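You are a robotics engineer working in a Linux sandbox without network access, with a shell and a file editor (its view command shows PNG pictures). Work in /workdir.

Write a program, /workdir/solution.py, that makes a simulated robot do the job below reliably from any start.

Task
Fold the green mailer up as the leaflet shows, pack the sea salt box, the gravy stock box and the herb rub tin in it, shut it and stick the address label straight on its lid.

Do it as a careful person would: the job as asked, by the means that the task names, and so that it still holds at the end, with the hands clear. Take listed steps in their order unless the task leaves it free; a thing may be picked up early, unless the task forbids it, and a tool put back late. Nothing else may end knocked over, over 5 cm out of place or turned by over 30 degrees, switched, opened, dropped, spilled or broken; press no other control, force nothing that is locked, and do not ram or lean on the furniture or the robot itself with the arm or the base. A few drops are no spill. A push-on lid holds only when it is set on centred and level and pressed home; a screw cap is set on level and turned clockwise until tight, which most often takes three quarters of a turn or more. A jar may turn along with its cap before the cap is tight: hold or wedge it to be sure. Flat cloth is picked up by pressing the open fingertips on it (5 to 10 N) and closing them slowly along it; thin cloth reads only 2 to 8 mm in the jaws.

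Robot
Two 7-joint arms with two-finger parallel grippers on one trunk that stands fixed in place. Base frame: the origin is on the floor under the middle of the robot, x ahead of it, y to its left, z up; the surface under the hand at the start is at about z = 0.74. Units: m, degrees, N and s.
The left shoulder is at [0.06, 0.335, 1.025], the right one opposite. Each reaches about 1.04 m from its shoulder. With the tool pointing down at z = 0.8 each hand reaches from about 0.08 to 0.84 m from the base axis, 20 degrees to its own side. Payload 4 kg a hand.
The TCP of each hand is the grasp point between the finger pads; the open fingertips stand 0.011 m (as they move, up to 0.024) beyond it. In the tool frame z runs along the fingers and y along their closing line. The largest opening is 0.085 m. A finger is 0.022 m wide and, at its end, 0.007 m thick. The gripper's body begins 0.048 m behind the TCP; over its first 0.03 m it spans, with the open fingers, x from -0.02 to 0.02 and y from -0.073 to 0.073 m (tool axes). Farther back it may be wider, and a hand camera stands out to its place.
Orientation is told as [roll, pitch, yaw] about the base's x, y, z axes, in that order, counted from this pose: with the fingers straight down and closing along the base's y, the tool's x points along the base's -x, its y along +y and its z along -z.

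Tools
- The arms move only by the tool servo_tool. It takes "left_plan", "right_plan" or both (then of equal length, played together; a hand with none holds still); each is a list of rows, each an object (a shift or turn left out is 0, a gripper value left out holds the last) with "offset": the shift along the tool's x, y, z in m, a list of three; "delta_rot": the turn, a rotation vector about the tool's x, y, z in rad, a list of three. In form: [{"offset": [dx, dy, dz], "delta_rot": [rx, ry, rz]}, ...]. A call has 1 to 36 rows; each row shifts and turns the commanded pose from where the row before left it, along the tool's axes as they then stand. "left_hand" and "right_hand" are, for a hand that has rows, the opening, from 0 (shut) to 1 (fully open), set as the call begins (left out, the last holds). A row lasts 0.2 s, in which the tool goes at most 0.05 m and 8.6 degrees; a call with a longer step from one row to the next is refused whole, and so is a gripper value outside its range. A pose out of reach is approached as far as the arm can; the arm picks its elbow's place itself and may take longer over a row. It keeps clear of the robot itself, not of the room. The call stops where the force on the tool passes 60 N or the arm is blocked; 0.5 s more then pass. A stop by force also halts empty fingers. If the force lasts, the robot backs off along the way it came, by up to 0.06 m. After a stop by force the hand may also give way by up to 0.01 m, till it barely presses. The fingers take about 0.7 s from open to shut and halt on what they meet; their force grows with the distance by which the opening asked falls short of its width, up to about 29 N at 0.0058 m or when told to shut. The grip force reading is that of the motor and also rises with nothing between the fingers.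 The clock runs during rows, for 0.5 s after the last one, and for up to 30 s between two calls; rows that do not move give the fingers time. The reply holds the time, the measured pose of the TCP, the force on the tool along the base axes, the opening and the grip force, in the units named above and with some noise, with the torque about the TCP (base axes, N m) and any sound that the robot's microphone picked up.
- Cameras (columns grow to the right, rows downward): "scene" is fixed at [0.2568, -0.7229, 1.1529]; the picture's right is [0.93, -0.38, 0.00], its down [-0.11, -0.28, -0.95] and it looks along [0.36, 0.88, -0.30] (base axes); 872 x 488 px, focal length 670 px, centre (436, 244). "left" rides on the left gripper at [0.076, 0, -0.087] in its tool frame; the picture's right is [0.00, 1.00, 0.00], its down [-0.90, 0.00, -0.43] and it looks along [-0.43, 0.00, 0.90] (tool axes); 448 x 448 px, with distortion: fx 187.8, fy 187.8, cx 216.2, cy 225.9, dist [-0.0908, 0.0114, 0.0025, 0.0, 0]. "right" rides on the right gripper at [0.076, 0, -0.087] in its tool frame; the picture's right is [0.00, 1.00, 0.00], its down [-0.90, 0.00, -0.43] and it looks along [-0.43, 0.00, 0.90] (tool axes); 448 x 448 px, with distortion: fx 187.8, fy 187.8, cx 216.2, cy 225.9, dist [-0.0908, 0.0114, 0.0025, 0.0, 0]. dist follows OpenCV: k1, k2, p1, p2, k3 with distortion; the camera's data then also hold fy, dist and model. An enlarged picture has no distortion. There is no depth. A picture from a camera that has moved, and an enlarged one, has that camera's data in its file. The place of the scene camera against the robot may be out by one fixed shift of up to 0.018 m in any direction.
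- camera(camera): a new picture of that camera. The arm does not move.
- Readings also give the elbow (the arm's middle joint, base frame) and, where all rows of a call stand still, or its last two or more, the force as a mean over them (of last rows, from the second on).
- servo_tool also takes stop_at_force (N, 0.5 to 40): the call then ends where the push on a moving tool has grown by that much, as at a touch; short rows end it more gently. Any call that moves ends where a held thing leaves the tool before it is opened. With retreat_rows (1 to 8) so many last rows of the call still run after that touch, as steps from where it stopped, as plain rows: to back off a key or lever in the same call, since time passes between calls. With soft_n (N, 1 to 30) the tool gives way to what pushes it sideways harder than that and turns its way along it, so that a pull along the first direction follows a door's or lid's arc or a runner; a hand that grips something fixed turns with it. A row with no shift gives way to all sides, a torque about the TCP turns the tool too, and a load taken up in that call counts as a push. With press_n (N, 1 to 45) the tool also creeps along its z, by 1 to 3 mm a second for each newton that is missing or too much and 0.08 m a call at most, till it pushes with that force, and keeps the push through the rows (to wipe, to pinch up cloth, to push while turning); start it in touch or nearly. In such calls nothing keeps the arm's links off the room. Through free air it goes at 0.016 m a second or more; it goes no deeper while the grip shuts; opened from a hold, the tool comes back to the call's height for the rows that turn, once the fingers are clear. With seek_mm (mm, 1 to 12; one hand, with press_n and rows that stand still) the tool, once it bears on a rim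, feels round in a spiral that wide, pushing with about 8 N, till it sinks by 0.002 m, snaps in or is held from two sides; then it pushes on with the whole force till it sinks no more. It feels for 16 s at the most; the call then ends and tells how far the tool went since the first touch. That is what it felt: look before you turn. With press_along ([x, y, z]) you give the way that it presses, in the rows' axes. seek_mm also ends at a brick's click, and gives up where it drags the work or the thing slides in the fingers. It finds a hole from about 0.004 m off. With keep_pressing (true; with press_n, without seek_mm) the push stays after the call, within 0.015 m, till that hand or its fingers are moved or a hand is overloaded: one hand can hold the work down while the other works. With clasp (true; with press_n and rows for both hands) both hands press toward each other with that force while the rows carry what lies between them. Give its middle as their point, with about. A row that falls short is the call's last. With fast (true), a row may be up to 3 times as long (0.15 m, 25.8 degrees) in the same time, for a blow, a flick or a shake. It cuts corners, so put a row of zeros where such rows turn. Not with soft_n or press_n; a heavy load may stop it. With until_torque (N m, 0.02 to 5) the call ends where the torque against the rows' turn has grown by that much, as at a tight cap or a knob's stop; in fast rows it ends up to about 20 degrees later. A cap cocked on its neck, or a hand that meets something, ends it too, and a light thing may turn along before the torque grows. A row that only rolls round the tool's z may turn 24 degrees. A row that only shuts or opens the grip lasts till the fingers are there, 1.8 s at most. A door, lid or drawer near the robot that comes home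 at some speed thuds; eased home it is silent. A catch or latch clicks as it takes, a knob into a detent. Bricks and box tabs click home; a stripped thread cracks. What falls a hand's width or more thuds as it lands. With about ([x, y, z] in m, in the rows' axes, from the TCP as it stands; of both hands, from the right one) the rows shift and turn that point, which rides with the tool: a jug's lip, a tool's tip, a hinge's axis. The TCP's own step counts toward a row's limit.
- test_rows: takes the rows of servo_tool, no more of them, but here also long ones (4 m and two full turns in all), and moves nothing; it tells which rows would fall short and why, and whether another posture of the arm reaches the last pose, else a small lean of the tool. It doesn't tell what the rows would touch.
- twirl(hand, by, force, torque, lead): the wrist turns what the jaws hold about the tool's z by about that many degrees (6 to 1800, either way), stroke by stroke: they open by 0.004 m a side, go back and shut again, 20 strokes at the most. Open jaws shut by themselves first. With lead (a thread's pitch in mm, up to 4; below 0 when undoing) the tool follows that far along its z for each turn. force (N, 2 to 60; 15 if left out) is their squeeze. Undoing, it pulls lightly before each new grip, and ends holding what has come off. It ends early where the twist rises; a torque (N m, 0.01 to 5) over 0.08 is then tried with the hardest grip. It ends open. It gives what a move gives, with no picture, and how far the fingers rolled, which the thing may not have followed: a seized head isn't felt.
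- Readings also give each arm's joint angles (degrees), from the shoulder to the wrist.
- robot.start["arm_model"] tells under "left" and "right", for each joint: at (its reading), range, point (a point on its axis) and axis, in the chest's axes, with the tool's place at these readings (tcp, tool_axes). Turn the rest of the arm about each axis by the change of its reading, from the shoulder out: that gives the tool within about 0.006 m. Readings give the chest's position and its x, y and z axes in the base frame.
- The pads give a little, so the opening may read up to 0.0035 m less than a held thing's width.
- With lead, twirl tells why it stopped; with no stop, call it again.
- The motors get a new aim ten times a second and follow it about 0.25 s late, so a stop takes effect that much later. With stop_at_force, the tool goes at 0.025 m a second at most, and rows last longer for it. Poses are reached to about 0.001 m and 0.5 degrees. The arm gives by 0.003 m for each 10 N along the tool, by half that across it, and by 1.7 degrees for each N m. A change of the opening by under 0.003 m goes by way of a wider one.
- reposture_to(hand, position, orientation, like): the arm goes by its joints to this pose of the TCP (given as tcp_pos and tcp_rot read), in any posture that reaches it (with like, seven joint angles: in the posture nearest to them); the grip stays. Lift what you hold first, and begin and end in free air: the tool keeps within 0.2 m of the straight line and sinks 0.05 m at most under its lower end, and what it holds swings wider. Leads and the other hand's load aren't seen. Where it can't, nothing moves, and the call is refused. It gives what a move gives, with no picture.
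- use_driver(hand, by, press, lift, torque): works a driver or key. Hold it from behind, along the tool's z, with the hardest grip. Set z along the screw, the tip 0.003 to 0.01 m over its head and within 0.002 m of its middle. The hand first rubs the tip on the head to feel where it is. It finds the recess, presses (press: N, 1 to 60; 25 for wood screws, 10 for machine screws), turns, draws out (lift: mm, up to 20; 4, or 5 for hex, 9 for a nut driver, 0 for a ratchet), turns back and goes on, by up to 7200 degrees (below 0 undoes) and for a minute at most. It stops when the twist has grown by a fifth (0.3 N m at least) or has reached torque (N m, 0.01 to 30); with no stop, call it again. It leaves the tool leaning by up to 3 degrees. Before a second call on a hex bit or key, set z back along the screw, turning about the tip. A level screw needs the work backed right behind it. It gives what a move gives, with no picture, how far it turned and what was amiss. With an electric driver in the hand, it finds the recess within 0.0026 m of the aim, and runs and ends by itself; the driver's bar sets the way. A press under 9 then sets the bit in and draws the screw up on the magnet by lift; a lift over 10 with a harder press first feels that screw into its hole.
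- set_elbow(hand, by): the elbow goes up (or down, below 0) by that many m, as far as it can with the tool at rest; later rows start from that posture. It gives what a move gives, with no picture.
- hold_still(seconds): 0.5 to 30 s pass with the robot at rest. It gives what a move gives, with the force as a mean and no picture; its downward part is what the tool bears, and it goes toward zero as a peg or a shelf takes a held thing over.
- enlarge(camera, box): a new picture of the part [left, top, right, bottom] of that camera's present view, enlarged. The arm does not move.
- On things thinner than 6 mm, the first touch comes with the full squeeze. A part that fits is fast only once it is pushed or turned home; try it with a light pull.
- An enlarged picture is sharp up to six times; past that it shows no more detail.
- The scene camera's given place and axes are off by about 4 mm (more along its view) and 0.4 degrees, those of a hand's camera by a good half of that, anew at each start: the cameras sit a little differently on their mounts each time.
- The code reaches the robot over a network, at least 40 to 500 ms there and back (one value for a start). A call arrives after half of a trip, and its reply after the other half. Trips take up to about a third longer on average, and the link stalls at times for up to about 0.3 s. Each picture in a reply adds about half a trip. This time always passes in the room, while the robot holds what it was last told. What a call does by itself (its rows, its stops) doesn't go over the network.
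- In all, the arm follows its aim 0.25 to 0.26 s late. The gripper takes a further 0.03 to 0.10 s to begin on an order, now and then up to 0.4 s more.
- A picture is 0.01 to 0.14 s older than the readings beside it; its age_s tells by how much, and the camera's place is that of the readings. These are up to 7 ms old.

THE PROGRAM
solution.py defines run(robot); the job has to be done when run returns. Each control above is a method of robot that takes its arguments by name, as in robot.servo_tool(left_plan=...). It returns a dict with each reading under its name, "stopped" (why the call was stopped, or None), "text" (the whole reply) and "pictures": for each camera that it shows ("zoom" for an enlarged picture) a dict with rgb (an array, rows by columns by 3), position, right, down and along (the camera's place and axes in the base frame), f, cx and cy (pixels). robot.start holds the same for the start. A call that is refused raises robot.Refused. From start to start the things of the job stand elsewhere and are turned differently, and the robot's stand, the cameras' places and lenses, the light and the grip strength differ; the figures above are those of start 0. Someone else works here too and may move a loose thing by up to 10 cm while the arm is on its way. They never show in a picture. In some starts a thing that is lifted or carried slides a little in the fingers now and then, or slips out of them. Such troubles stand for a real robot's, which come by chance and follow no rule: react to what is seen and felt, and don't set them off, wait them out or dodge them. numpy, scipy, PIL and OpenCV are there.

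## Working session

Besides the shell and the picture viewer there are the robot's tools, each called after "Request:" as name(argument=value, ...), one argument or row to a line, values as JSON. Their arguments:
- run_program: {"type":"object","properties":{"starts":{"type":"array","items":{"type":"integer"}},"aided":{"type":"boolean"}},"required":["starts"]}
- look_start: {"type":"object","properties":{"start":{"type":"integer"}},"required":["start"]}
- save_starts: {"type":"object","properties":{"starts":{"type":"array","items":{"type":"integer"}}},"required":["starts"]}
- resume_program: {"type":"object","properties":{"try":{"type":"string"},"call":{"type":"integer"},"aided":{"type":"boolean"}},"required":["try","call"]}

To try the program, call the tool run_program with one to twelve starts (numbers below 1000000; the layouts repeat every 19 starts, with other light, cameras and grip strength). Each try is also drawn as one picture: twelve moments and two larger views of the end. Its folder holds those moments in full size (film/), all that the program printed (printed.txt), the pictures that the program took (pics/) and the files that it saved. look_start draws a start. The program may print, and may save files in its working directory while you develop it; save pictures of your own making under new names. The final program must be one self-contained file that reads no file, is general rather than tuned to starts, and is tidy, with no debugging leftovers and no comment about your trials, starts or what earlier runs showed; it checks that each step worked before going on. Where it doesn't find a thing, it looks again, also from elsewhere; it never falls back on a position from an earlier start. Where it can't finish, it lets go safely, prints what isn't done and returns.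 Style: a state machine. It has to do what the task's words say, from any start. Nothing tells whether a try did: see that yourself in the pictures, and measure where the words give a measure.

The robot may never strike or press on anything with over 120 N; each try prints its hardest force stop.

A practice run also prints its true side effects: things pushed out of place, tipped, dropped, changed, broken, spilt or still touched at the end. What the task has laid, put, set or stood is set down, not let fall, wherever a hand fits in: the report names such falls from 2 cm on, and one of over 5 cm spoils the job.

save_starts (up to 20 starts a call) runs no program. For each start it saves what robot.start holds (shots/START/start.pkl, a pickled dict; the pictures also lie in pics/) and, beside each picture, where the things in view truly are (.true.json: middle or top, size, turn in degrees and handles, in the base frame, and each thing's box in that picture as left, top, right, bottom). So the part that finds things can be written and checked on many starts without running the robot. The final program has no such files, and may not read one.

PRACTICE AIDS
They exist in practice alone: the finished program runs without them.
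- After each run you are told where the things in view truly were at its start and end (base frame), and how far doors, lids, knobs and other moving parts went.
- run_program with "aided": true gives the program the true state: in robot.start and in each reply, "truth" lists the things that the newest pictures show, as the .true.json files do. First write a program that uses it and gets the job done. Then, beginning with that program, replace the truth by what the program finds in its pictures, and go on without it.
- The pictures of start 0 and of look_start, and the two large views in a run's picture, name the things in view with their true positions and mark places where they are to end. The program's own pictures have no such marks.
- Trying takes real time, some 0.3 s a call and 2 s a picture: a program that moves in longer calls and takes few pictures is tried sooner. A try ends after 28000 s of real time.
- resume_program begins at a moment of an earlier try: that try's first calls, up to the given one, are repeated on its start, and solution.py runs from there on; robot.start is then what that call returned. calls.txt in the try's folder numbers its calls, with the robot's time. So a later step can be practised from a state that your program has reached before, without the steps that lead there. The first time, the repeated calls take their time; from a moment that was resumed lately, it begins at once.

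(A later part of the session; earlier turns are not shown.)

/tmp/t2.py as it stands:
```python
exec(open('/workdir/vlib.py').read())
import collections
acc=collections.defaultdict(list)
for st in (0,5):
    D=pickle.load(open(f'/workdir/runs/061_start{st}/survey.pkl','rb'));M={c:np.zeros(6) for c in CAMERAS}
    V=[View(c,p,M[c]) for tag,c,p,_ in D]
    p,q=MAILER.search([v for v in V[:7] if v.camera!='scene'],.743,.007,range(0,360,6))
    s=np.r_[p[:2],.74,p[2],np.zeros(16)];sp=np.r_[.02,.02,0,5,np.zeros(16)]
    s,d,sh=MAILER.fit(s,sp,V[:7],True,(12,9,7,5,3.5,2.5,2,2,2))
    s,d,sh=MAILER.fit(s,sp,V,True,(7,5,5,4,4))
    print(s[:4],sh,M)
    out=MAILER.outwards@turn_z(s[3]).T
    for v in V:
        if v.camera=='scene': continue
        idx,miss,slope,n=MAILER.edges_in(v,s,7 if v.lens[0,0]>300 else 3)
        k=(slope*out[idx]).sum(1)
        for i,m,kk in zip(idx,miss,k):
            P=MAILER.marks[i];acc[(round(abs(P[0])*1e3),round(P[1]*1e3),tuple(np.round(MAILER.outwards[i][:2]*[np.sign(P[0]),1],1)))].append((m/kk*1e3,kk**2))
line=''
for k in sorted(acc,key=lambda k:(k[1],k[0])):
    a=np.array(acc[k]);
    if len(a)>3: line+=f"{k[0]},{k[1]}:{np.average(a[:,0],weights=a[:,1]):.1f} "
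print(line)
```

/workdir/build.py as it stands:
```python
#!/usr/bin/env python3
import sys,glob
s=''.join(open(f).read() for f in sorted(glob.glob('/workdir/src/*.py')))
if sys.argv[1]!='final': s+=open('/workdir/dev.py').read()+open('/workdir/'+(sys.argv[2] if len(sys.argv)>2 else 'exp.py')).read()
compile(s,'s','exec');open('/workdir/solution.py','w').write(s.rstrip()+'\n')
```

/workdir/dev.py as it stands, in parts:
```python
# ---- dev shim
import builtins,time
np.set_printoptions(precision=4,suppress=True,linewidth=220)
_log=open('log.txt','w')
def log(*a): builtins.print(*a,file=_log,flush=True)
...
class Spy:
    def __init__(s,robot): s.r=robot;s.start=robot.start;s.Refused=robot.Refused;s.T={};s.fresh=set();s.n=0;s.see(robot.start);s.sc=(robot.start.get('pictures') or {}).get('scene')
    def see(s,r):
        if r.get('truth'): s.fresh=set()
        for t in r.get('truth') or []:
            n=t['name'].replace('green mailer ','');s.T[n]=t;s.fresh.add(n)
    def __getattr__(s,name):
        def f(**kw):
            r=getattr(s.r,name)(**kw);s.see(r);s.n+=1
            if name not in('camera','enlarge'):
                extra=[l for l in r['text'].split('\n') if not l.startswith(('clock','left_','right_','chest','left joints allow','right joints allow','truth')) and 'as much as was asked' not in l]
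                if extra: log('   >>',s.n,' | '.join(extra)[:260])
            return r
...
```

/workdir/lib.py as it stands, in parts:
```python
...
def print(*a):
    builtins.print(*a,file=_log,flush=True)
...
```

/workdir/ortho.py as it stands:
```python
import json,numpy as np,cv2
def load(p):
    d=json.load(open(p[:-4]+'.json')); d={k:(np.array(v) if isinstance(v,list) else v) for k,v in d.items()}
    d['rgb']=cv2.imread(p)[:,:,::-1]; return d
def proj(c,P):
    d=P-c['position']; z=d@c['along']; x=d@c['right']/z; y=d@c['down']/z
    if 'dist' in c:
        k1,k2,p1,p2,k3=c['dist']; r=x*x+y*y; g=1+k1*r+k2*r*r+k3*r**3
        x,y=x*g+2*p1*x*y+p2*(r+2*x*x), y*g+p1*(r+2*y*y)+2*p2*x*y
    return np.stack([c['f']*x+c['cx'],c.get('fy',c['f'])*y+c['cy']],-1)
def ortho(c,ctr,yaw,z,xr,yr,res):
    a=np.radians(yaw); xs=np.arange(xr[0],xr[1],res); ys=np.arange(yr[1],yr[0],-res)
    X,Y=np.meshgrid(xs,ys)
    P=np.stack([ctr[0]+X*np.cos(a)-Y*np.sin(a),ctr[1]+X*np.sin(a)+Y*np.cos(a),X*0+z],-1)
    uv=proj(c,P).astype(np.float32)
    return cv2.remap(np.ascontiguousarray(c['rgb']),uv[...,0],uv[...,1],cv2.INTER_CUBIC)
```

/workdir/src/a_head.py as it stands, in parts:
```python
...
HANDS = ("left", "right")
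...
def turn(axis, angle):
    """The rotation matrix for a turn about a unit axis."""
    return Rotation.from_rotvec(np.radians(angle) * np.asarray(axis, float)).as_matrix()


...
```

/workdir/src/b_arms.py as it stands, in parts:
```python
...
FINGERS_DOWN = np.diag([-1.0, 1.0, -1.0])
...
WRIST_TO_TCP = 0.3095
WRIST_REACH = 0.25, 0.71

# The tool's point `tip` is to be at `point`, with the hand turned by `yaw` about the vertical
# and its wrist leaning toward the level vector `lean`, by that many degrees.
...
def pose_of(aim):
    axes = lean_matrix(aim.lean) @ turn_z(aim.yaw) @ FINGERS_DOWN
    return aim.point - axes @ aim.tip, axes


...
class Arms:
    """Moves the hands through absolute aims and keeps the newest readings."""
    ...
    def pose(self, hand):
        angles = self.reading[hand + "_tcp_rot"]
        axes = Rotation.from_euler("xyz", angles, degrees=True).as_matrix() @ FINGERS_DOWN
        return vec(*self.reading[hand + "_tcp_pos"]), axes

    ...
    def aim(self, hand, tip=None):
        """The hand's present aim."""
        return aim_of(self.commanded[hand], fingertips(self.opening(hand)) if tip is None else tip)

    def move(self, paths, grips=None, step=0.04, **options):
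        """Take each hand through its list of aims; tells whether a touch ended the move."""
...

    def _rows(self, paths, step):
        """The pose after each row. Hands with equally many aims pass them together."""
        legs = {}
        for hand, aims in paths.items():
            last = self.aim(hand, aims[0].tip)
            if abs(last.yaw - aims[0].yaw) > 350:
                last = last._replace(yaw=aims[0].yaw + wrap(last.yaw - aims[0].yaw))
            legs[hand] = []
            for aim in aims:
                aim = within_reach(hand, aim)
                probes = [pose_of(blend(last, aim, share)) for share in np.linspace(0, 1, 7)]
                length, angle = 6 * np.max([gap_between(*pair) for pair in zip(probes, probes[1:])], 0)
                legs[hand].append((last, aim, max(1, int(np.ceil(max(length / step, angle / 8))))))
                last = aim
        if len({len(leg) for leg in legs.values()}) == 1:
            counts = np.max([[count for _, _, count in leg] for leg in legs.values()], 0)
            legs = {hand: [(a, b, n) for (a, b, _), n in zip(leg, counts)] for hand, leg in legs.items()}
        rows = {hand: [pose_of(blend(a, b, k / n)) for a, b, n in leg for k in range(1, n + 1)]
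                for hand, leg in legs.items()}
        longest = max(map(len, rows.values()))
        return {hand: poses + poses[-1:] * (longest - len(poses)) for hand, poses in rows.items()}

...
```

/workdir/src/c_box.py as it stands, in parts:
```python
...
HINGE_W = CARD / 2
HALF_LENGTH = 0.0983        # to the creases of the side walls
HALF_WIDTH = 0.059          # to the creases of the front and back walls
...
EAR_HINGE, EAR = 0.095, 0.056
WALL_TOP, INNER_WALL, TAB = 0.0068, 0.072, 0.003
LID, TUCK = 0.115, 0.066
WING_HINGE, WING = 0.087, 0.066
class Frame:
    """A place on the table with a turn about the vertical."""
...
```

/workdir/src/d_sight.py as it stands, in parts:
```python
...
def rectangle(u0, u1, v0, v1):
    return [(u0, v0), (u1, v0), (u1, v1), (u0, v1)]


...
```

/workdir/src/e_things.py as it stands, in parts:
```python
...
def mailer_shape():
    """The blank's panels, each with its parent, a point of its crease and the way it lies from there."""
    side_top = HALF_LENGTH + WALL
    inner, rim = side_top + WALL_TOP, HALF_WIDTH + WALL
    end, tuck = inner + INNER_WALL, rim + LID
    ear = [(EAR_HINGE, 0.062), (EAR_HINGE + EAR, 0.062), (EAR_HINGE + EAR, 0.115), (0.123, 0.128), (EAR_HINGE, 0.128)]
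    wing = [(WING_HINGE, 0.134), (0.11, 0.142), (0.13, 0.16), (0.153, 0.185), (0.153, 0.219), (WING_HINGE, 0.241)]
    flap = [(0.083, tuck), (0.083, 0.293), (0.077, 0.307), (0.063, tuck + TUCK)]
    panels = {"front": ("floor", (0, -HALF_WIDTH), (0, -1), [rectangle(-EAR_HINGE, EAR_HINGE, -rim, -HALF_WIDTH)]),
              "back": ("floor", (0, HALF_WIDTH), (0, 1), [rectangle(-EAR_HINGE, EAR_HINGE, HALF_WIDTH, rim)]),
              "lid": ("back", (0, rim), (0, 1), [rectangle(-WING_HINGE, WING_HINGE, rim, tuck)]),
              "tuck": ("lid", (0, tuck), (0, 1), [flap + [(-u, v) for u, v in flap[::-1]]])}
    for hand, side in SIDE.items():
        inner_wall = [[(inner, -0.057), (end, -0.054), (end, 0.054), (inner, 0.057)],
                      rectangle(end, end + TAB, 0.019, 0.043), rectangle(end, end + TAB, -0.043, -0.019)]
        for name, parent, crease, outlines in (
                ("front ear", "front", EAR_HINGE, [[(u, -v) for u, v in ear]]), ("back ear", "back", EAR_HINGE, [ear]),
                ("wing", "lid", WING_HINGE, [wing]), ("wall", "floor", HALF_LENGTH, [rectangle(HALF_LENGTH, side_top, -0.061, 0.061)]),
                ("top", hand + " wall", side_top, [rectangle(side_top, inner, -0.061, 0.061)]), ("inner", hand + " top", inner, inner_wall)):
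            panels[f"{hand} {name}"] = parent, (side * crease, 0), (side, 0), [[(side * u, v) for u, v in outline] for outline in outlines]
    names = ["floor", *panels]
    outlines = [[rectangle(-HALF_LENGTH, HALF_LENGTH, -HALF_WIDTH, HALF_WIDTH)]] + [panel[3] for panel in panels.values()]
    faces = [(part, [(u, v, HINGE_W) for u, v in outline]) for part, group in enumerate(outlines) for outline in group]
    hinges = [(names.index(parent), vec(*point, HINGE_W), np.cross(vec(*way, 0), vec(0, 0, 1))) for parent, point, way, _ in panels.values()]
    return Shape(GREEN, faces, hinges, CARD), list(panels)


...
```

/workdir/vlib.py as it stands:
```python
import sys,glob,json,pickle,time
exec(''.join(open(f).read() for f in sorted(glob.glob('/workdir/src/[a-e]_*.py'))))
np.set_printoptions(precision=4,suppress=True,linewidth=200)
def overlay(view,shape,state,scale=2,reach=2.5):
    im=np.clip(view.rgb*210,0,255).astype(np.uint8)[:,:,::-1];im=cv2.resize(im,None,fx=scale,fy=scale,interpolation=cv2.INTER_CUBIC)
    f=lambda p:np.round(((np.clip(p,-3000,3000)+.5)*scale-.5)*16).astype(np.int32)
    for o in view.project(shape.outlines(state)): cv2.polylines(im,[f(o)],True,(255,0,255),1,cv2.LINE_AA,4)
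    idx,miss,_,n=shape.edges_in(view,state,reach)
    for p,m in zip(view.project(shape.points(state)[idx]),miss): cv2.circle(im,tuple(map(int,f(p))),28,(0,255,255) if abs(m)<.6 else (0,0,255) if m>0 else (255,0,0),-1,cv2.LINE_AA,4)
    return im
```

```bash
cd /workdir; python3 - <<'E'
import re
s=open('src/e_things.py').read()
s=s.replace("""    ear = [(EAR_HINGE, 0.062), (EAR_HINGE + EAR, 0.062), (EAR_HINGE + EAR, 0.115), (0.123, 0.128), (EAR_HINGE, 0.128)]
    wing = [(WING_HINGE, 0.134), (0.11, 0.142), (0.13, 0.16), (0.153, 0.185), (0.153, 0.219), (WING_HINGE, 0.241)]
    flap = [(0.083, tuck), (0.083, 0.293), (0.077, 0.307), (0.063, tuck + TUCK)]
""","""    ear = [(EAR_HINGE, 0.0625), (0.1502, 0.064), (0.1502, 0.1145), (0.124, 0.1285), (EAR_HINGE, 0.13)]
    wing = [(WING_HINGE, 0.134), (0.11, 0.141), (0.131, 0.158), (0.1513, 0.184), (0.1513, 0.218), (WING_HINGE, 0.241)]
    flap = [(0.0827, tuck), (0.0827, 0.294), (0.077, 0.308), (0.063, 0.314)]
""")
s=s.replace("""        inner_wall = [[(inner, -0.057), (end, -0.054), (end, 0.054), (inner, 0.057)],
                      rectangle(end, end + TAB, 0.019, 0.043), rectangle(end, end + TAB, -0.043, -0.019)]
""","""        inner_wall = [(inner, -0.0563), (end, -0.0533), (end, 0.0533), (inner, 0.0563)]
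""")
s=s.replace("""        for name, parent, crease, outlines in (
                ("front ear", "front", EAR_HINGE, [[(u, -v) for u, v in ear]]), ("back ear", "back", EAR_HINGE, [ear]),
                ("wing", "lid", WING_HINGE, [wing]), ("wall", "floor", HALF_LENGTH, [rectangle(HALF_LENGTH, side_top, -0.061, 0.061)]),
                ("top", hand + " wall", side_top, [rectangle(side_top, inner, -0.061, 0.061)]), ("inner", hand + " top", inner, inner_wall)):
            panels[f"{hand} {name}"] = parent, (side * crease, 0), (side, 0), [[(side * u, v) for u, v in outline] for outline in outlines]
""","""        for name, parent, crease, outline in (
                ("front ear", "front", EAR_HINGE, [(u, -v) for u, v in ear]),
                ("back ear", "back", EAR_HINGE, ear),
                ("wing", "lid", WING_HINGE, wing),
                ("wall", "floor", HALF_LENGTH, rectangle(HALF_LENGTH, side_top, -0.0604, 0.0604)),
                ("top", hand + " wall", side_top, rectangle(side_top, inner, -0.0563, 0.0563)),
                ("inner", hand + " top", inner, inner_wall)):
            panels[f"{hand} {name}"] = parent, (side * crease, 0), (side, 0), [(side * u, v) for u, v in outline]
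""")
s=s.replace("[rectangle(-EAR_HINGE, EAR_HINGE, -rim, -HALF_WIDTH)]","rectangle(-EAR_HINGE, EAR_HINGE, -rim, -HALF_WIDTH)").replace("[rectangle(-EAR_HINGE, EAR_HINGE, HALF_WIDTH, rim)]","rectangle(-EAR_HINGE, EAR_HINGE, HALF_WIDTH, rim)").replace("[rectangle(-WING_HINGE, WING_HINGE, rim, tuck)]","rectangle(-WING_HINGE, WING_HINGE, rim, tuck)").replace("[flap + [(-u, v) for u, v in flap[::-1]]]","flap + [(-u, v) for u, v in flap[::-1]]")
s=s.replace("""    outlines = [[rectangle(-HALF_LENGTH, HALF_LENGTH, -HALF_WIDTH, HALF_WIDTH)]] + [panel[3] for panel in panels.values()]
    faces = [(part, [(u, v, HINGE_W) for u, v in outline]) for part, group in enumerate(outlines) for outline in group]
""","""    outlines = [rectangle(-HALF_LENGTH, HALF_LENGTH, -HALF_WIDTH, HALF_WIDTH)] + [panel[3] for panel in panels.values()]
    faces = [(part, [(u, v, HINGE_W) for u, v in outline]) for part, outline in enumerate(outlines)]
""")
open('src/e_things.py','w').write(s)
E
python3 /tmp/t2.py | cut -c1-260 | head -2; python3 - <<'E'
import json,glob,pickle
for n in range(19):
    T={}
    for f in glob.glob(f'/workdir/shots/{n}/pics/*.true.json'):
        for t in json.load(open(f))['things']: T[t['name']]=t
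    s=pickle.load(open(f'/workdir/shots/{n}/start.pkl','rb'))
    print(n,*[f"{k[:5]}({T[k]['centre'][0]:.2f},{T[k]['centre'][1]:.2f},{T[k]['yaw']:.0f})" if k in T else k[:5]+'?' for k in ('green mailer','sea salt box','gravy stock box','herb rub tin','address label')],T['green mailer']['centre'][2],[round(s[h+'_joint angles'][6]) for h in('left','right')])
E
cat lay.py | head -30; python3 lay.py
```

```text
[  0.4736   0.1184   0.74   279.1375] 0.9362416107382551 {'left': array([ 0.0014,  0.0001, -0.0001, -0.0012,  0.0007, -0.0041]), 'right': array([ 0.0024, -0.0009,  0.0004, -0.0018,  0.0067, -0.0061]), 'scene': array([-0.0097, -0.0002,  0.0008, -0.0028,  0.0007
[  0.5844   0.1109   0.74   117.0097] 0.9454646633277685 {'left': array([ 0.0011,  0.0001, -0.0025, -0.0015,  0.0013,  0.0035]), 'right': array([ 0.0027,  0.0005, -0.0038, -0.0009,  0.0021, -0.0016]), 'scene': array([-0.007 , -0.0014,  0.0071,  0.0033, -0.0015
0 green(0.47,0.12,-81) sea s(0.48,0.57,-89) gravy(0.61,0.46,16) herb (0.52,0.41,77) addre(0.69,-0.25,-96) 0.741 [-148, 135]
1 green(0.57,0.03,-122) sea s(0.58,0.27,98) gravy(0.56,0.39,72) herb (0.88,0.31,19) addre(0.60,-0.37,-56) 0.741 [146, 145]
2 green(0.39,0.05,-69) sea s(0.39,0.42,15) gravy(0.49,0.38,147) herb (0.62,0.33,-29) addre(0.64,-0.26,-84) 0.741 [-142, 135]
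3 green(0.53,0.03,-89) sea s(0.39,0.29,-86) gravy(0.49,0.37,174) herb (0.39,0.44,-158) addre(0.59,-0.29,-96) 0.741 [-140, 135]
4 green(0.52,0.01,-88) sea s(0.46,0.33,-66) gravy(0.58,0.32,-162) herb (0.68,0.42,-176) addre(0.63,-0.32,-104) 0.741 [-152, 145]
5 green(0.58,0.11,117) sea s(0.41,0.52,82) gravy(0.42,0.41,94) herb (0.54,0.44,37) addre(0.49,-0.28,-63) 0.741 [-141, 133]
6 green(0.52,0.02,-107) sea s(0.47,0.30,-60) gravy(0.80,0.33,29) herb (0.72,0.21,-166) addre(0.48,-0.44,-88) 0.741 [160, 138]
7 green(0.54,0.07,154) sea s(0.46,0.41,14) gravy(0.75,0.37,18) herb (0.60,0.28,-122) addre(0.53,-0.34,-71) 0.741 [-143, 139]
8 green(0.54,0.12,-84) sea s(0.47,0.45,-162) gravy(0.64,0.39,119) herb (0.75,0.40,120) addre(0.74,-0.18,-54) 0.741 [-139, 138]
9 green(0.53,0.02,-128) sea s(0.43,0.30,66) gravy(0.42,0.40,-75) herb (0.57,0.43,-144) addre(0.47,-0.34,-102) 0.741 [148, 136]
10 green(0.43,0.09,-123) sea s(0.60,0.39,16) gravy(0.68,0.23,-37) herb (0.44,0.38,61) addre(0.50,-0.38,-67) 0.741 [129, 139]
11 green(0.47,-0.04,-71) sea s(0.47,0.34,151) gravy(0.68,0.33,53) herb (0.63,0.22,-37) addre(0.65,-0.32,-121) 0.741 [156, 145]
12 green(0.53,0.04,-48) sea s(0.53,0.36,157) gravy(0.67,0.41,62) herb (0.41,0.48,-27) addre(0.57,-0.27,-95) 0.741 [-148, 134]
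13 green(0.42,0.16,-104) sea s(0.60,0.41,-17) gravy(0.61,0.31,93) herb (0.51,0.48,-93) addre(0.60,-0.21,-67) 0.741 [-141, 135]
14 green(0.44,0.09,-84) sea s(0.41,0.44,136) gravy(0.71,0.32,-171) herb (0.63,0.39,92) addre(0.58,-0.27,-85) 0.741 [-156, 141]
15 green(0.49,0.06,-78) sea s(0.47,0.45,35) gravy(0.61,0.32,-159) herb (0.77,0.38,-111) addre(0.65,-0.32,-107) 0.741 [-148, 143]
16 green(0.52,0.01,-94) sea s(0.38,0.23,-21) gravy(0.69,0.36,57) herb (0.57,0.44,95) addre(0.55,-0.33,-123) 0.741 [-158, 141]
17 green(0.43,-0.03,-106) sea s(0.46,0.33,31) gravy(0.62,0.18,160) herb (0.69,0.29,-159) addre(0.59,-0.46,-80) 0.741 [145, 141]
18 green(0.43,0.03,-79) sea s(0.59,0.31,106) gravy(0.35,0.34,-8) herb (0.44,0.45,105) addre(0.55,-0.37,-98) 0.741 [146, 141]
from ortho import *
import pickle
ims=[]
for i in range(19):
    s=pickle.load(open(f'shots/{i}/start.pkl','rb'))
    o=ortho(s['pictures']['scene'],[0.6,0],-90,.74,(-.65,.65),(-.4,.45),.003).copy()
    for x in (.3,.4,.5,.8,.9): 
        y=int((1.05-x)/.003); cv2.line(o,(0,y),(12,y),(255,0,0),1); cv2.line(o,(200,y),(230,y),(255,0,0),1)
    cv2.putText(o,str(i),(5,20),0,.7,(255,255,0),2); ims.append(o)
ims.append(ims[0]*0)
cv2.imwrite('m1.png',np.vstack([np.hstack(ims[k:k+4]) for k in range(0,20,4)])[:,:,::-1])
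```

View /workdir/m1.png

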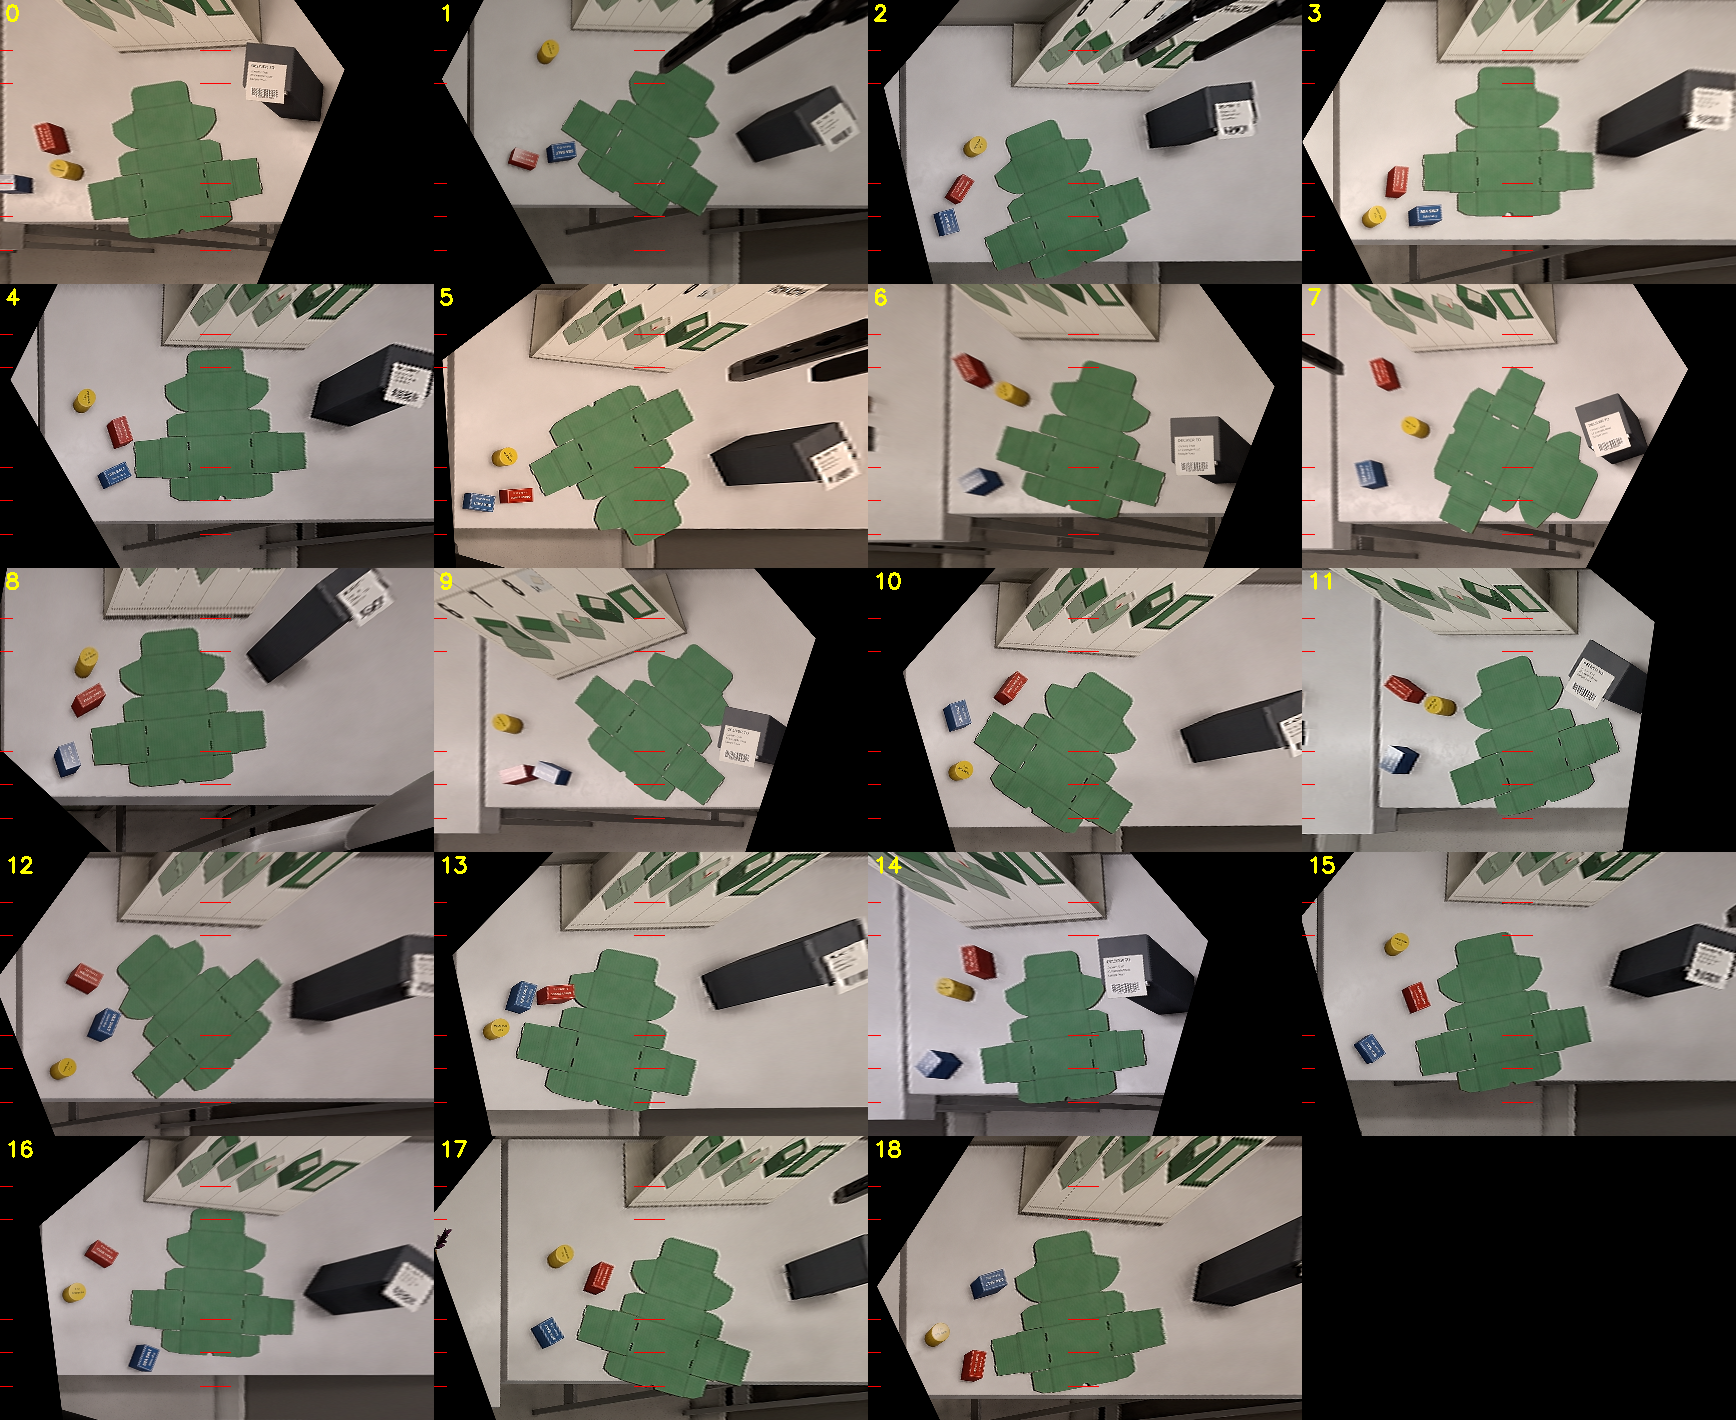

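```bash
cd /workdir; ls runs/061_start0 runs/061_start0/pics | head -50; cat runs/061_start0/pics/*right.json | head -c 700; echo; cat runs/061_start0/calls.txt | head -8; df -h /workdir | tail -1; sed -n '/def drag/,/^def run/p' runs/021_start4/solution.py | head -40; tail -25 runs/021_start4/solution.py
```

```text
runs/061_start0:
calls.txt
film
film.png
log.txt
pics
printed.txt
solution.py
survey.pkl

runs/061_start0/pics:
000_left.json
000_left.png
000_right.json
000_right.png
000_scene.json
000_scene.png
002_left.json
002_left.png
003_right.json
003_right.png
006_left.json
006_left.png
007_right.json
007_right.png
008_zoom.json
008_zoom.png
009_zoom.json
009_zoom.png
010_zoom.json
010_zoom.png
011_zoom.json
011_zoom.png
{"position": [0.3008, -0.005, 1.1658], "right": [0.0026, 1.0, -0.001], "down": [0.9025, -0.0019, 0.4307], "along": [0.4307, -0.002, -0.9025], "f": 187.8, "cx": 216.2, "cy": 225.9, "fy": 187.8, "dist": [-0.0908, 0.0114, 0.0025, 0.0, 0], "model": "radial", "age_s": 0.045}{"position": [0.5008, 0.0561, 1.1116], "right": [1.0, -0.0044, 0.0021], "down": [-0.0048, -0.901, 0.4337], "along": [-0.0, -0.4337, -0.9011], "f": 187.8, "cx": 216.2, "cy": 225.9, "fy": 187.8, "dist": [-0.0908, 0.0114, 0.0025, 0.0, 0], "model": "radial", "age_s": 0.055}{"position": [0.6261, -0.1204, 1.112], "right": [-0.0012, -1.0, -0.0036], "down": [-0.9029, -0.0005, 0.4299], "along": [-0.4299, 0.0037, -0.9029], "f": 187.8, "
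1 3.0 s servo_tool
2 3.1 s camera
3 3.3 s camera
4 6.4 s servo_tool
5 6.5 s camera
6 6.7 s camera
7 6.9 s enlarge
8 7.1 s enlarge
/dev/vda        252G  2.2G   79G   3% /
    def drag(d,g):
        a=d.arms;t=fingertips(x=-PAD_HALF_WIDTH);R=.151;V=.09
        d.travel({h:d.box.aim((SIDE[h]*(R+.01),V,.008),OUTWARD[h],tip=t) for h in HANDS},.1,{h:0 for h in HANDS})
        z={}
        for h in HANDS:
            a.shift(h,vec(0,0,-.014),step=.003,stop_at_force=3);z[h]=d.box.to_local(a.tip(h,t))[2]
        def both(fr,r,**k): a.move({h:[fr.aim((SIDE[h]*r,V,z[h]+.0003),OUTWARD[h],tip=t)] for h in HANDS},**k);d.box=fr
        both(d.box,R+.008);both(d.box,R-.0025,step=.003);d.note('clasp')
        both(g,R-.0025,step=.015);both(g,R+.008,step=.015);a.robot.camera(camera='scene');d.note('moved');d.locate()
def run(robot):
        if m: out.append(f"box{(s.box.to_local(m['centre'])*1e3).round().astype(int).tolist()} y{m['yaw']-s.box.yaw:.0f} t{m['tilt']}".replace(', ',','))
        out.append(' '.join(f"{v}{'=' if k in sp.fresh else '~'}{sp.T[k]['now']:.0f}" for k,v in SHORT.items() if k in sp.T and abs(sp.T[k]['now'])>1.5))
        log(*out)
    def snap(s,P=(0,0,.06),size=.25):
        sp=s.arms.robot
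        if sp.sc is None: sp.sc=sp.camera(camera='scene')['pictures']['scene']
        c=sp.sc;d=s.box.to_base(P)-c['position'];z=d@c['along'];u=c['f']*(d@c['right'])/z+c['cx'];v=c['f']*(d@c['down'])/z+c['cy'];w=size*c['f']/z;h=w*488/872
        sp.enlarge(camera='scene',box=[int(max(0,u-w)),int(max(0,v-h)),int(min(872,u+w)),int(min(488,v+h))])
class D(DevMixin,Folder):
    def drag(d,g):
        a=d.arms;t=fingertips(x=-PAD_HALF_WIDTH);R=.151;V=.09
        d.travel({h:d.box.aim((SIDE[h]*(R+.01),V,.008),OUTWARD[h],tip=t) for h in HANDS},.1,{h:0 for h in HANDS})
        z={}
        for h in HANDS:
            a.shift(h,vec(0,0,-.014),step=.003,stop_at_force=3);z[h]=d.box.to_local(a.tip(h,t))[2]
        def both(fr,r,**k): a.move({h:[fr.aim((SIDE[h]*r,V,z[h]+.0003),OUTWARD[h],tip=t)] for h in HANDS},**k);d.box=fr
        both(d.box,R+.008);both(d.box,R-.0025,step=.003);d.note('clasp')
        both(g,R-.0025,step=.015);both(g,R+.008,step=.015);a.robot.camera(camera='scene');d.note('moved');d.locate()
def run(robot):
    d=D(Arms(Spy(robot)));a=d.arms;d.locate();sp=a.robot
    try:
        d.drag(Frame(.44,.0,.74,-90))
        d.raise_walls();d.snap();d.note('raised',joints=True)
        d.set_walls();d.snap();d.note('set',joints=True)
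    except Trouble as e: log('TROUBLE',e);d.snap();d.note('end',joints=True)
```

```bash
cd /workdir; python3 - <<'E'
s=open('src/b_arms.py').read()
s=s.replace('''    def _rows(self, paths, step):''','''    def reposture(self, hand, aim):
        """Go to an aim by the joints, in the posture from which the wrist has its whole turn."""
        place, axes = pose_of(aim)
        angles = Rotation.from_matrix(axes @ FINGERS_DOWN).as_euler("xyz", degrees=True)
        self.reading = self.robot.reposture_to(hand=hand, position=place.tolist(), orientation=angles.tolist(), like=POSTURE[hand])
        self.commanded[hand] = self.pose(hand)

    def _rows(self, paths, step):''')
s=s.replace('''WRIST_REACH = 0.25, 0.71
''','''WRIST_REACH = 0.25, 0.71
POSTURE = {"left": [15, 22, 38, 90, -14, 74, -66], "right": [20, 24, -20, 80, 8, 78, 45]}    # at a yaw of -90
''')
open('src/b_arms.py','w').write(s)
s=open('dev.py').read()
s=s.replace("import builtins,time","import builtins,time,json")
s=s.replace("""        if r.get('truth'): s.fresh=set()
""","""        if r.get('truth'): s.fresh=set();_tr.write(json.dumps([s.n,s.tag,r['truth']],default=lambda a:np.asarray(a).tolist())+'\\n');_tr.flush()
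""")
s=s.replace("s.n=0;s.see","s.n=0;s.tag='';s.see").replace("s.see(r);s.n+=1","s.n+=1;s.see(r)")
s=s.replace("_log=open('log.txt','w')","_log=open('log.txt','w');_tr=open('truth.jsonl','w')")
open('dev.py','w').write(s)
E
cat > exp.py <<'E'
def run(robot):
    sp=Spy(robot);a=Arms(sp)
    W=Frame(0,0,0,0)
    a.reposture('left',W.aim((.52,.34,1.03),90));a.reposture('right',W.aim((.52,-.04,1.03),90))
    for c in CAMERAS: sp.camera(camera=c)
    log(a.reading['clock'],a.reading['left_joint angles'],a.reading['right_joint angles'])
    a.move({'left':[W.aim((.5,.27,1.03),0)],'right':[W.aim((.5,-.15,1.03),0)]})
    for c in HANDS: sp.camera(camera=c)
    log(a.reading['clock'],a.reading['left_joint angles'],a.reading['right_joint angles'])
E
./build.py dev
```

```text
(no output)
```

Request:
run_program(
  starts=[1,3,5,6,7,9,11,13,16,18],
  aided=true,
)

```text
start 1: the program ran to its end; ended at 23 s after 8 calls; force stops 0; side effects: none; picture: runs/062_start1/film.png
truly, at the start (base frame, m): green mailer middle [0.569, 0.026, 0.741], turned -122.0 degrees; sea salt box middle [0.58, 0.273, 0.749], turned 98.0 degrees; green mailer inside top [0.573, 0.024, 0.743], turned -122.0 degrees; gravy stock box middle [0.56, 0.386, 0.748], turned 72.0 degrees; herb rub tin middle [0.879, 0.314, 0.749], turned 19.0 degrees; address label middle [0.599, -0.37, 0.815], turned -56.0 degrees; green mailer right wall top middle [0.477, -0.123, 0.741], turned to 0.0 degrees (shut 90.0, open 0.0); green mailer right outer wall middle [0.498, -0.089, 0.741], turned to -0.0 degrees (shut 90.0, open 0.0); green mailer right back ear middle [0.585, -0.127, 0.741], turned to 0.0 degrees (shut 90.0, open 0.0); green mailer right inner wall middle [0.456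, -0.156, 0.741], turned to 0.0 degrees (shut 90.0, open 0.0); green mailer right lid wing middle [0.67, -0.171, 0.741], turned to 0.0 degrees (shut 90.0, open 0.0); green mailer right front ear middle [0.425, -0.028, 0.741], turned to -0.0 degrees (shut 90.0, open 0.0); green mailer left front ear middle [0.553, 0.178, 0.741], turned to -0.0 degrees (shut 90.0, open 0.0); label feeder middle [0.629, -0.349, 0.777], turned -56.0 degrees; green mailer back wall middle [0.65, -0.025, 0.741], turned to -0.0 degrees (shut 90.0, open 0.0); green mailer lid middle [0.73, -0.074, 0.741], turned to -0.0 degrees (shut 90.0, open 0.0)
truly, at the end (base frame, m): green mailer middle [0.569, 0.026, 0.741], turned -122.0 degrees; sea salt box middle [0.58, 0.273, 0.749], turned 98.0 degrees; green mailer inside top [0.573, 0.024, 0.743], turned -122.0 degrees; gravy stock box middle [0.56, 0.386, 0.748], turned 72.0 degrees; herb rub tin middle [0.879, 0.314, 0.749], turned 19.0 degrees; address label middle [0.599, -0.37, 0.815], turned -56.0 degrees; green mailer right wall top middle [0.477, -0.123, 0.741], turned to 0.0 degrees (shut 90.0, open 0.0); green mailer right inner wall middle [0.456, -0.156, 0.741], turned to 0.0 degrees (shut 90.0, open 0.0); green mailer right outer wall middle [0.498, -0.089, 0.741], turned to -0.0 degrees (shut 90.0, open 0.0); green mailer right back ear middle [0.585, -0.127, 0.741], turned to 0.0 degrees (shut 90.0, open 0.0); green mailer left front ear middle [0.553, 0.178, 0.741], turned to -0.0 degrees (shut 90.0, open 0.0); green mailer right front ear middle [0.425, -0.028, 0.741], turned to -0.0 degrees (shut 90.0, open 0.0); green mailer right lid wing middle [0.67, -0.171, 0.741], turned to 0.0 degrees (shut 90.0, open 0.0); green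 mailer left wall top middle [0.661, 0.174, 0.741], turned to 0.0 degrees (shut 90.0, open 0.0); label feeder middle [0.629, -0.349, 0.777], turned -56.0 degrees; green mailer left outer wall middle [0.64, 0.14, 0.741], turned to -0.0 degrees (shut 90.0, open 0.0)
truly, parts that move: green mailer right wall top turns from 90 (shut) to 0 (open) degrees: 0 at the start, 0 to 0 on the way, 0 at the end; green mailer right outer wall turns from 90 (shut) to 0 (open) degrees: -0 at the start, -0 to -0 on the way, -0 at the end; green mailer right back ear turns from 90 (shut) to 0 (open) degrees: 0 at the start, 0 to 0 on the way, 0 at the end; green mailer right inner wall turns from 90 (shut) to 0 (open) degrees: 0 at the start, 0 to 0 on the way, 0 at the end; green mailer right lid wing turns from 90 (shut) to 0 (open) degrees: 0 at the start, 0 to 0 on the way, 0 at the end; green mailer right front ear turns from 90 (shut) to 0 (open) degrees: -0 at the start, -0 to -0 on the way, -0 at the end; green mailer left front ear turns from 90 (shut) to 0 (open) degrees: -0 at the start, -0 to -0 on the way, -0 at the end; green mailer back wall turns from 90 (shut) to 0 (open) degrees: -0 at the start, -0 to -0 on the way, -0 at the end

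start 3: the program ran to its end; ended at 13 s after 8 calls; force stops 0; side effects: none; picture: runs/062_start3/film.png
truly, at the start (base frame, m): green mailer middle [0.528, 0.033, 0.741], turned -89.0 degrees; sea salt box middle [0.39, 0.292, 0.749], turned -86.0 degrees; green mailer inside top [0.532, 0.033, 0.743], turned -89.0 degrees; gravy stock box middle [0.488, 0.372, 0.748], turned 174.0 degrees; herb rub tin middle [0.386, 0.44, 0.749], turned -158.0 degrees; address label middle [0.587, -0.286, 0.815], turned -96.0 degrees; green mailer front wall middle [0.432, 0.033, 0.741], turned to -0.0 degrees (shut 90.0, open 0.0); green mailer right front ear middle [0.435, -0.089, 0.741], turned to -0.0 degrees (shut 90.0, open 0.0); green mailer left inner wall middle [0.526, 0.247, 0.741], turned to 0.0 degrees (shut 90.0, open 0.0); green mailer right outer wall middle [0.529, -0.102, 0.741], turned to -0.0 degrees (shut 90.0, open 0.0); green mailer left wall top middle [0.526, 0.208, 0.741], turned to 0.0 degrees (shut 90.0, open 0.0); green mailer left front ear middle [0.432, 0.154, 0.741], turned to -0.0 degrees (shut 90.0, open 0.0); green mailer right wall top middle [0.529, -0.141, 0.741], turned to 0.0 degrees (shut 90.0, open 0.0); green mailer right inner wall middle [0.53, -0.181, 0.741], turned to 0.0 degrees (shut 90.0, open 0.0); green mailer left outer wall middle [0.526, 0.168, 0.741], turned to -0.0 degrees (shut 90.0, open 0.0); green mailer back wall middle [0.623, 0.034, 0.741], turned to -0.0 degrees (shut 90.0, open 0.0)
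truly, at the end (base frame, m): green mailer middle [0.528, 0.033, 0.741], turned -89.0 degrees; sea salt box middle [0.39, 0.292, 0.749], turned -86.0 degrees; green mailer inside top [0.532, 0.033, 0.743], turned -89.0 degrees; gravy stock box middle [0.488, 0.372, 0.748], turned 174.0 degrees; herb rub tin middle [0.386, 0.44, 0.749], turned -158.0 degrees; address label middle [0.587, -0.286, 0.815], turned -96.0 degrees; green mailer right wall top middle [0.529, -0.141, 0.741], turned to 0.0 degrees (shut 90.0, open 0.0); green mailer right inner wall middle [0.53, -0.181, 0.741], turned to 0.0 degrees (shut 90.0, open 0.0); green mailer left inner wall middle [0.526, 0.247, 0.741], turned to 0.0 degrees (shut 90.0, open 0.0); green mailer right outer wall middle [0.529, -0.102, 0.741], turned to -0.0 degrees (shut 90.0, open 0.0); green mailer left wall top middle [0.526, 0.208, 0.741], turned to 0.0 degrees (shut 90.0, open 0.0); green mailer right front ear middle [0.435, -0.089, 0.741], turned to -0.0 degrees (shut 90.0, open 0.0); green mailer left outer wall middle [0.526, 0.168, 0.741], turned to -0.0 degrees (shut 90.0, open 0.0); label feeder middle [0.624, -0.29, 0.777], turned -96.0 degrees; green mailer right back ear middle [0.623, -0.087, 0.741], turned to 0.0 degrees (shut 90.0, open 0.0); green mailer left front ear middle [0.432, 0.154, 0.741], turned to -0.0 degrees (shut 90.0, open 0.0)
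truly, parts that move: green mailer front wall turns from 90 (shut) to 0 (open) degrees: -0 at the start, -0 to -0 on the way, -0 at the end; green mailer right front ear turns from 90 (shut) to 0 (open) degrees: -0 at the start, -0 to -0 on the way, -0 at the end; green mailer left inner wall turns from 90 (shut) to 0 (open) degrees: 0 at the start, 0 to 0 on the way, 0 at the end; green mailer right outer wall turns from 90 (shut) to 0 (open) degrees: -0 at the start, -0 to -0 on the way, -0 at the end; green mailer left wall top turns from 90 (shut) to 0 (open) degrees: 0 at the start, 0 to 0 on the way, 0 at the end; green mailer left front ear turns from 90 (shut) to 0 (open) degrees: -0 at the start, -0 to -0 on the way, -0 at the end; green mailer right wall top turns from 90 (shut) to 0 (open) degrees: 0 at the start, 0 to 0 on the way, 0 at the end; green mailer right inner wall turns from 90 (shut) to 0 (open) degrees: 0 at the start, 0 to 0 on the way, 0 at the end

start 5: the program ran to its end; ended at 12 s after 8 calls; force stops 0; side effects: none; picture: runs/062_start5/film.png
truly, at the start (base frame, m): green mailer middle [0.585, 0.111, 0.741], turned 117.0 degrees; sea salt box middle [0.405, 0.52, 0.749], turned 82.0 degrees; green mailer inside top [0.581, 0.11, 0.743], turned 117.0 degrees; gravy stock box middle [0.425, 0.409, 0.748], turned 94.0 degrees; herb rub tin middle [0.538, 0.444, 0.749], turned 37.0 degrees; address label middle [0.494, -0.283, 0.815], turned -63.0 degrees; green mailer tuck flap middle [0.336, -0.016, 0.741], turned to -0.0 degrees (shut 90.0, open 0.0); green mailer lid middle [0.416, 0.025, 0.741], turned to -0.0 degrees (shut 90.0, open 0.0); green mailer left lid wing middle [0.468, -0.077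, 0.741], turned to 0.0 degrees (shut 90.0, open 0.0); green mailer right lid wing middle [0.364, 0.127, 0.741], turned to 0.0 degrees (shut 90.0, open 0.0); green mailer back wall middle [0.5, 0.068, 0.741], turned to -0.0 degrees (shut 90.0, open 0.0); green mailer left back ear middle [0.556, -0.04, 0.741], turned to 0.0 degrees (shut 90.0, open 0.0); green mailer right back ear middle [0.446, 0.177, 0.741], turned to 0.0 degrees (shut 90.0, open 0.0); green mailer right inner wall middle [0.487, 0.302, 0.741], turned to 0.0 degrees (shut 90.0, open 0.0); green mailer right wall top middle [0.505, 0.267, 0.741], turned to 0.0 degrees (shut 90.0, open 0.0); label feeder middle [0.527, -0.266, 0.777], turned -63.0 degrees
truly, at the end (base frame, m): green mailer middle [0.585, 0.111, 0.741], turned 117.0 degrees; sea salt box middle [0.405, 0.52, 0.749], turned 82.0 degrees; green mailer inside top [0.581, 0.11, 0.743], turned 117.0 degrees; gravy stock box middle [0.425, 0.409, 0.748], turned 94.0 degrees; herb rub tin middle [0.538, 0.444, 0.749], turned 37.0 degrees; address label middle [0.494, -0.283, 0.815], turned -63.0 degrees; label feeder middle [0.527, -0.266, 0.777], turned -63.0 degrees; green mailer right wall top middle [0.505, 0.267, 0.741], turned to 0.0 degrees (shut 90.0, open 0.0); green mailer right inner wall middle [0.487, 0.302, 0.741], turned to 0.0 degrees (shut 90.0, open 0.0); green mailer right outer wall middle [0.523, 0.232, 0.741], turned to -0.0 degrees (shut 90.0, open 0.0); green mailer left lid wing middle [0.468, -0.077, 0.741], turned to 0.0 degrees (shut 90.0, open 0.0); green mailer right back ear middle [0.446, 0.177, 0.741], turned to 0.0 degrees (shut 90.0, open 0.0); green mailer right front ear middle [0.613, 0.262, 0.741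], turned to -0.0 degrees (shut 90.0, open 0.0); green mailer left back ear middle [0.556, -0.04, 0.741], turned to 0.0 degrees (shut 90.0, open 0.0); green mailer lid middle [0.416, 0.025, 0.741], turned to -0.0 degrees (shut 90.0, open 0.0); green mailer right lid wing middle [0.364, 0.127, 0.741], turned to 0.0 degrees (shut 90.0, open 0.0)
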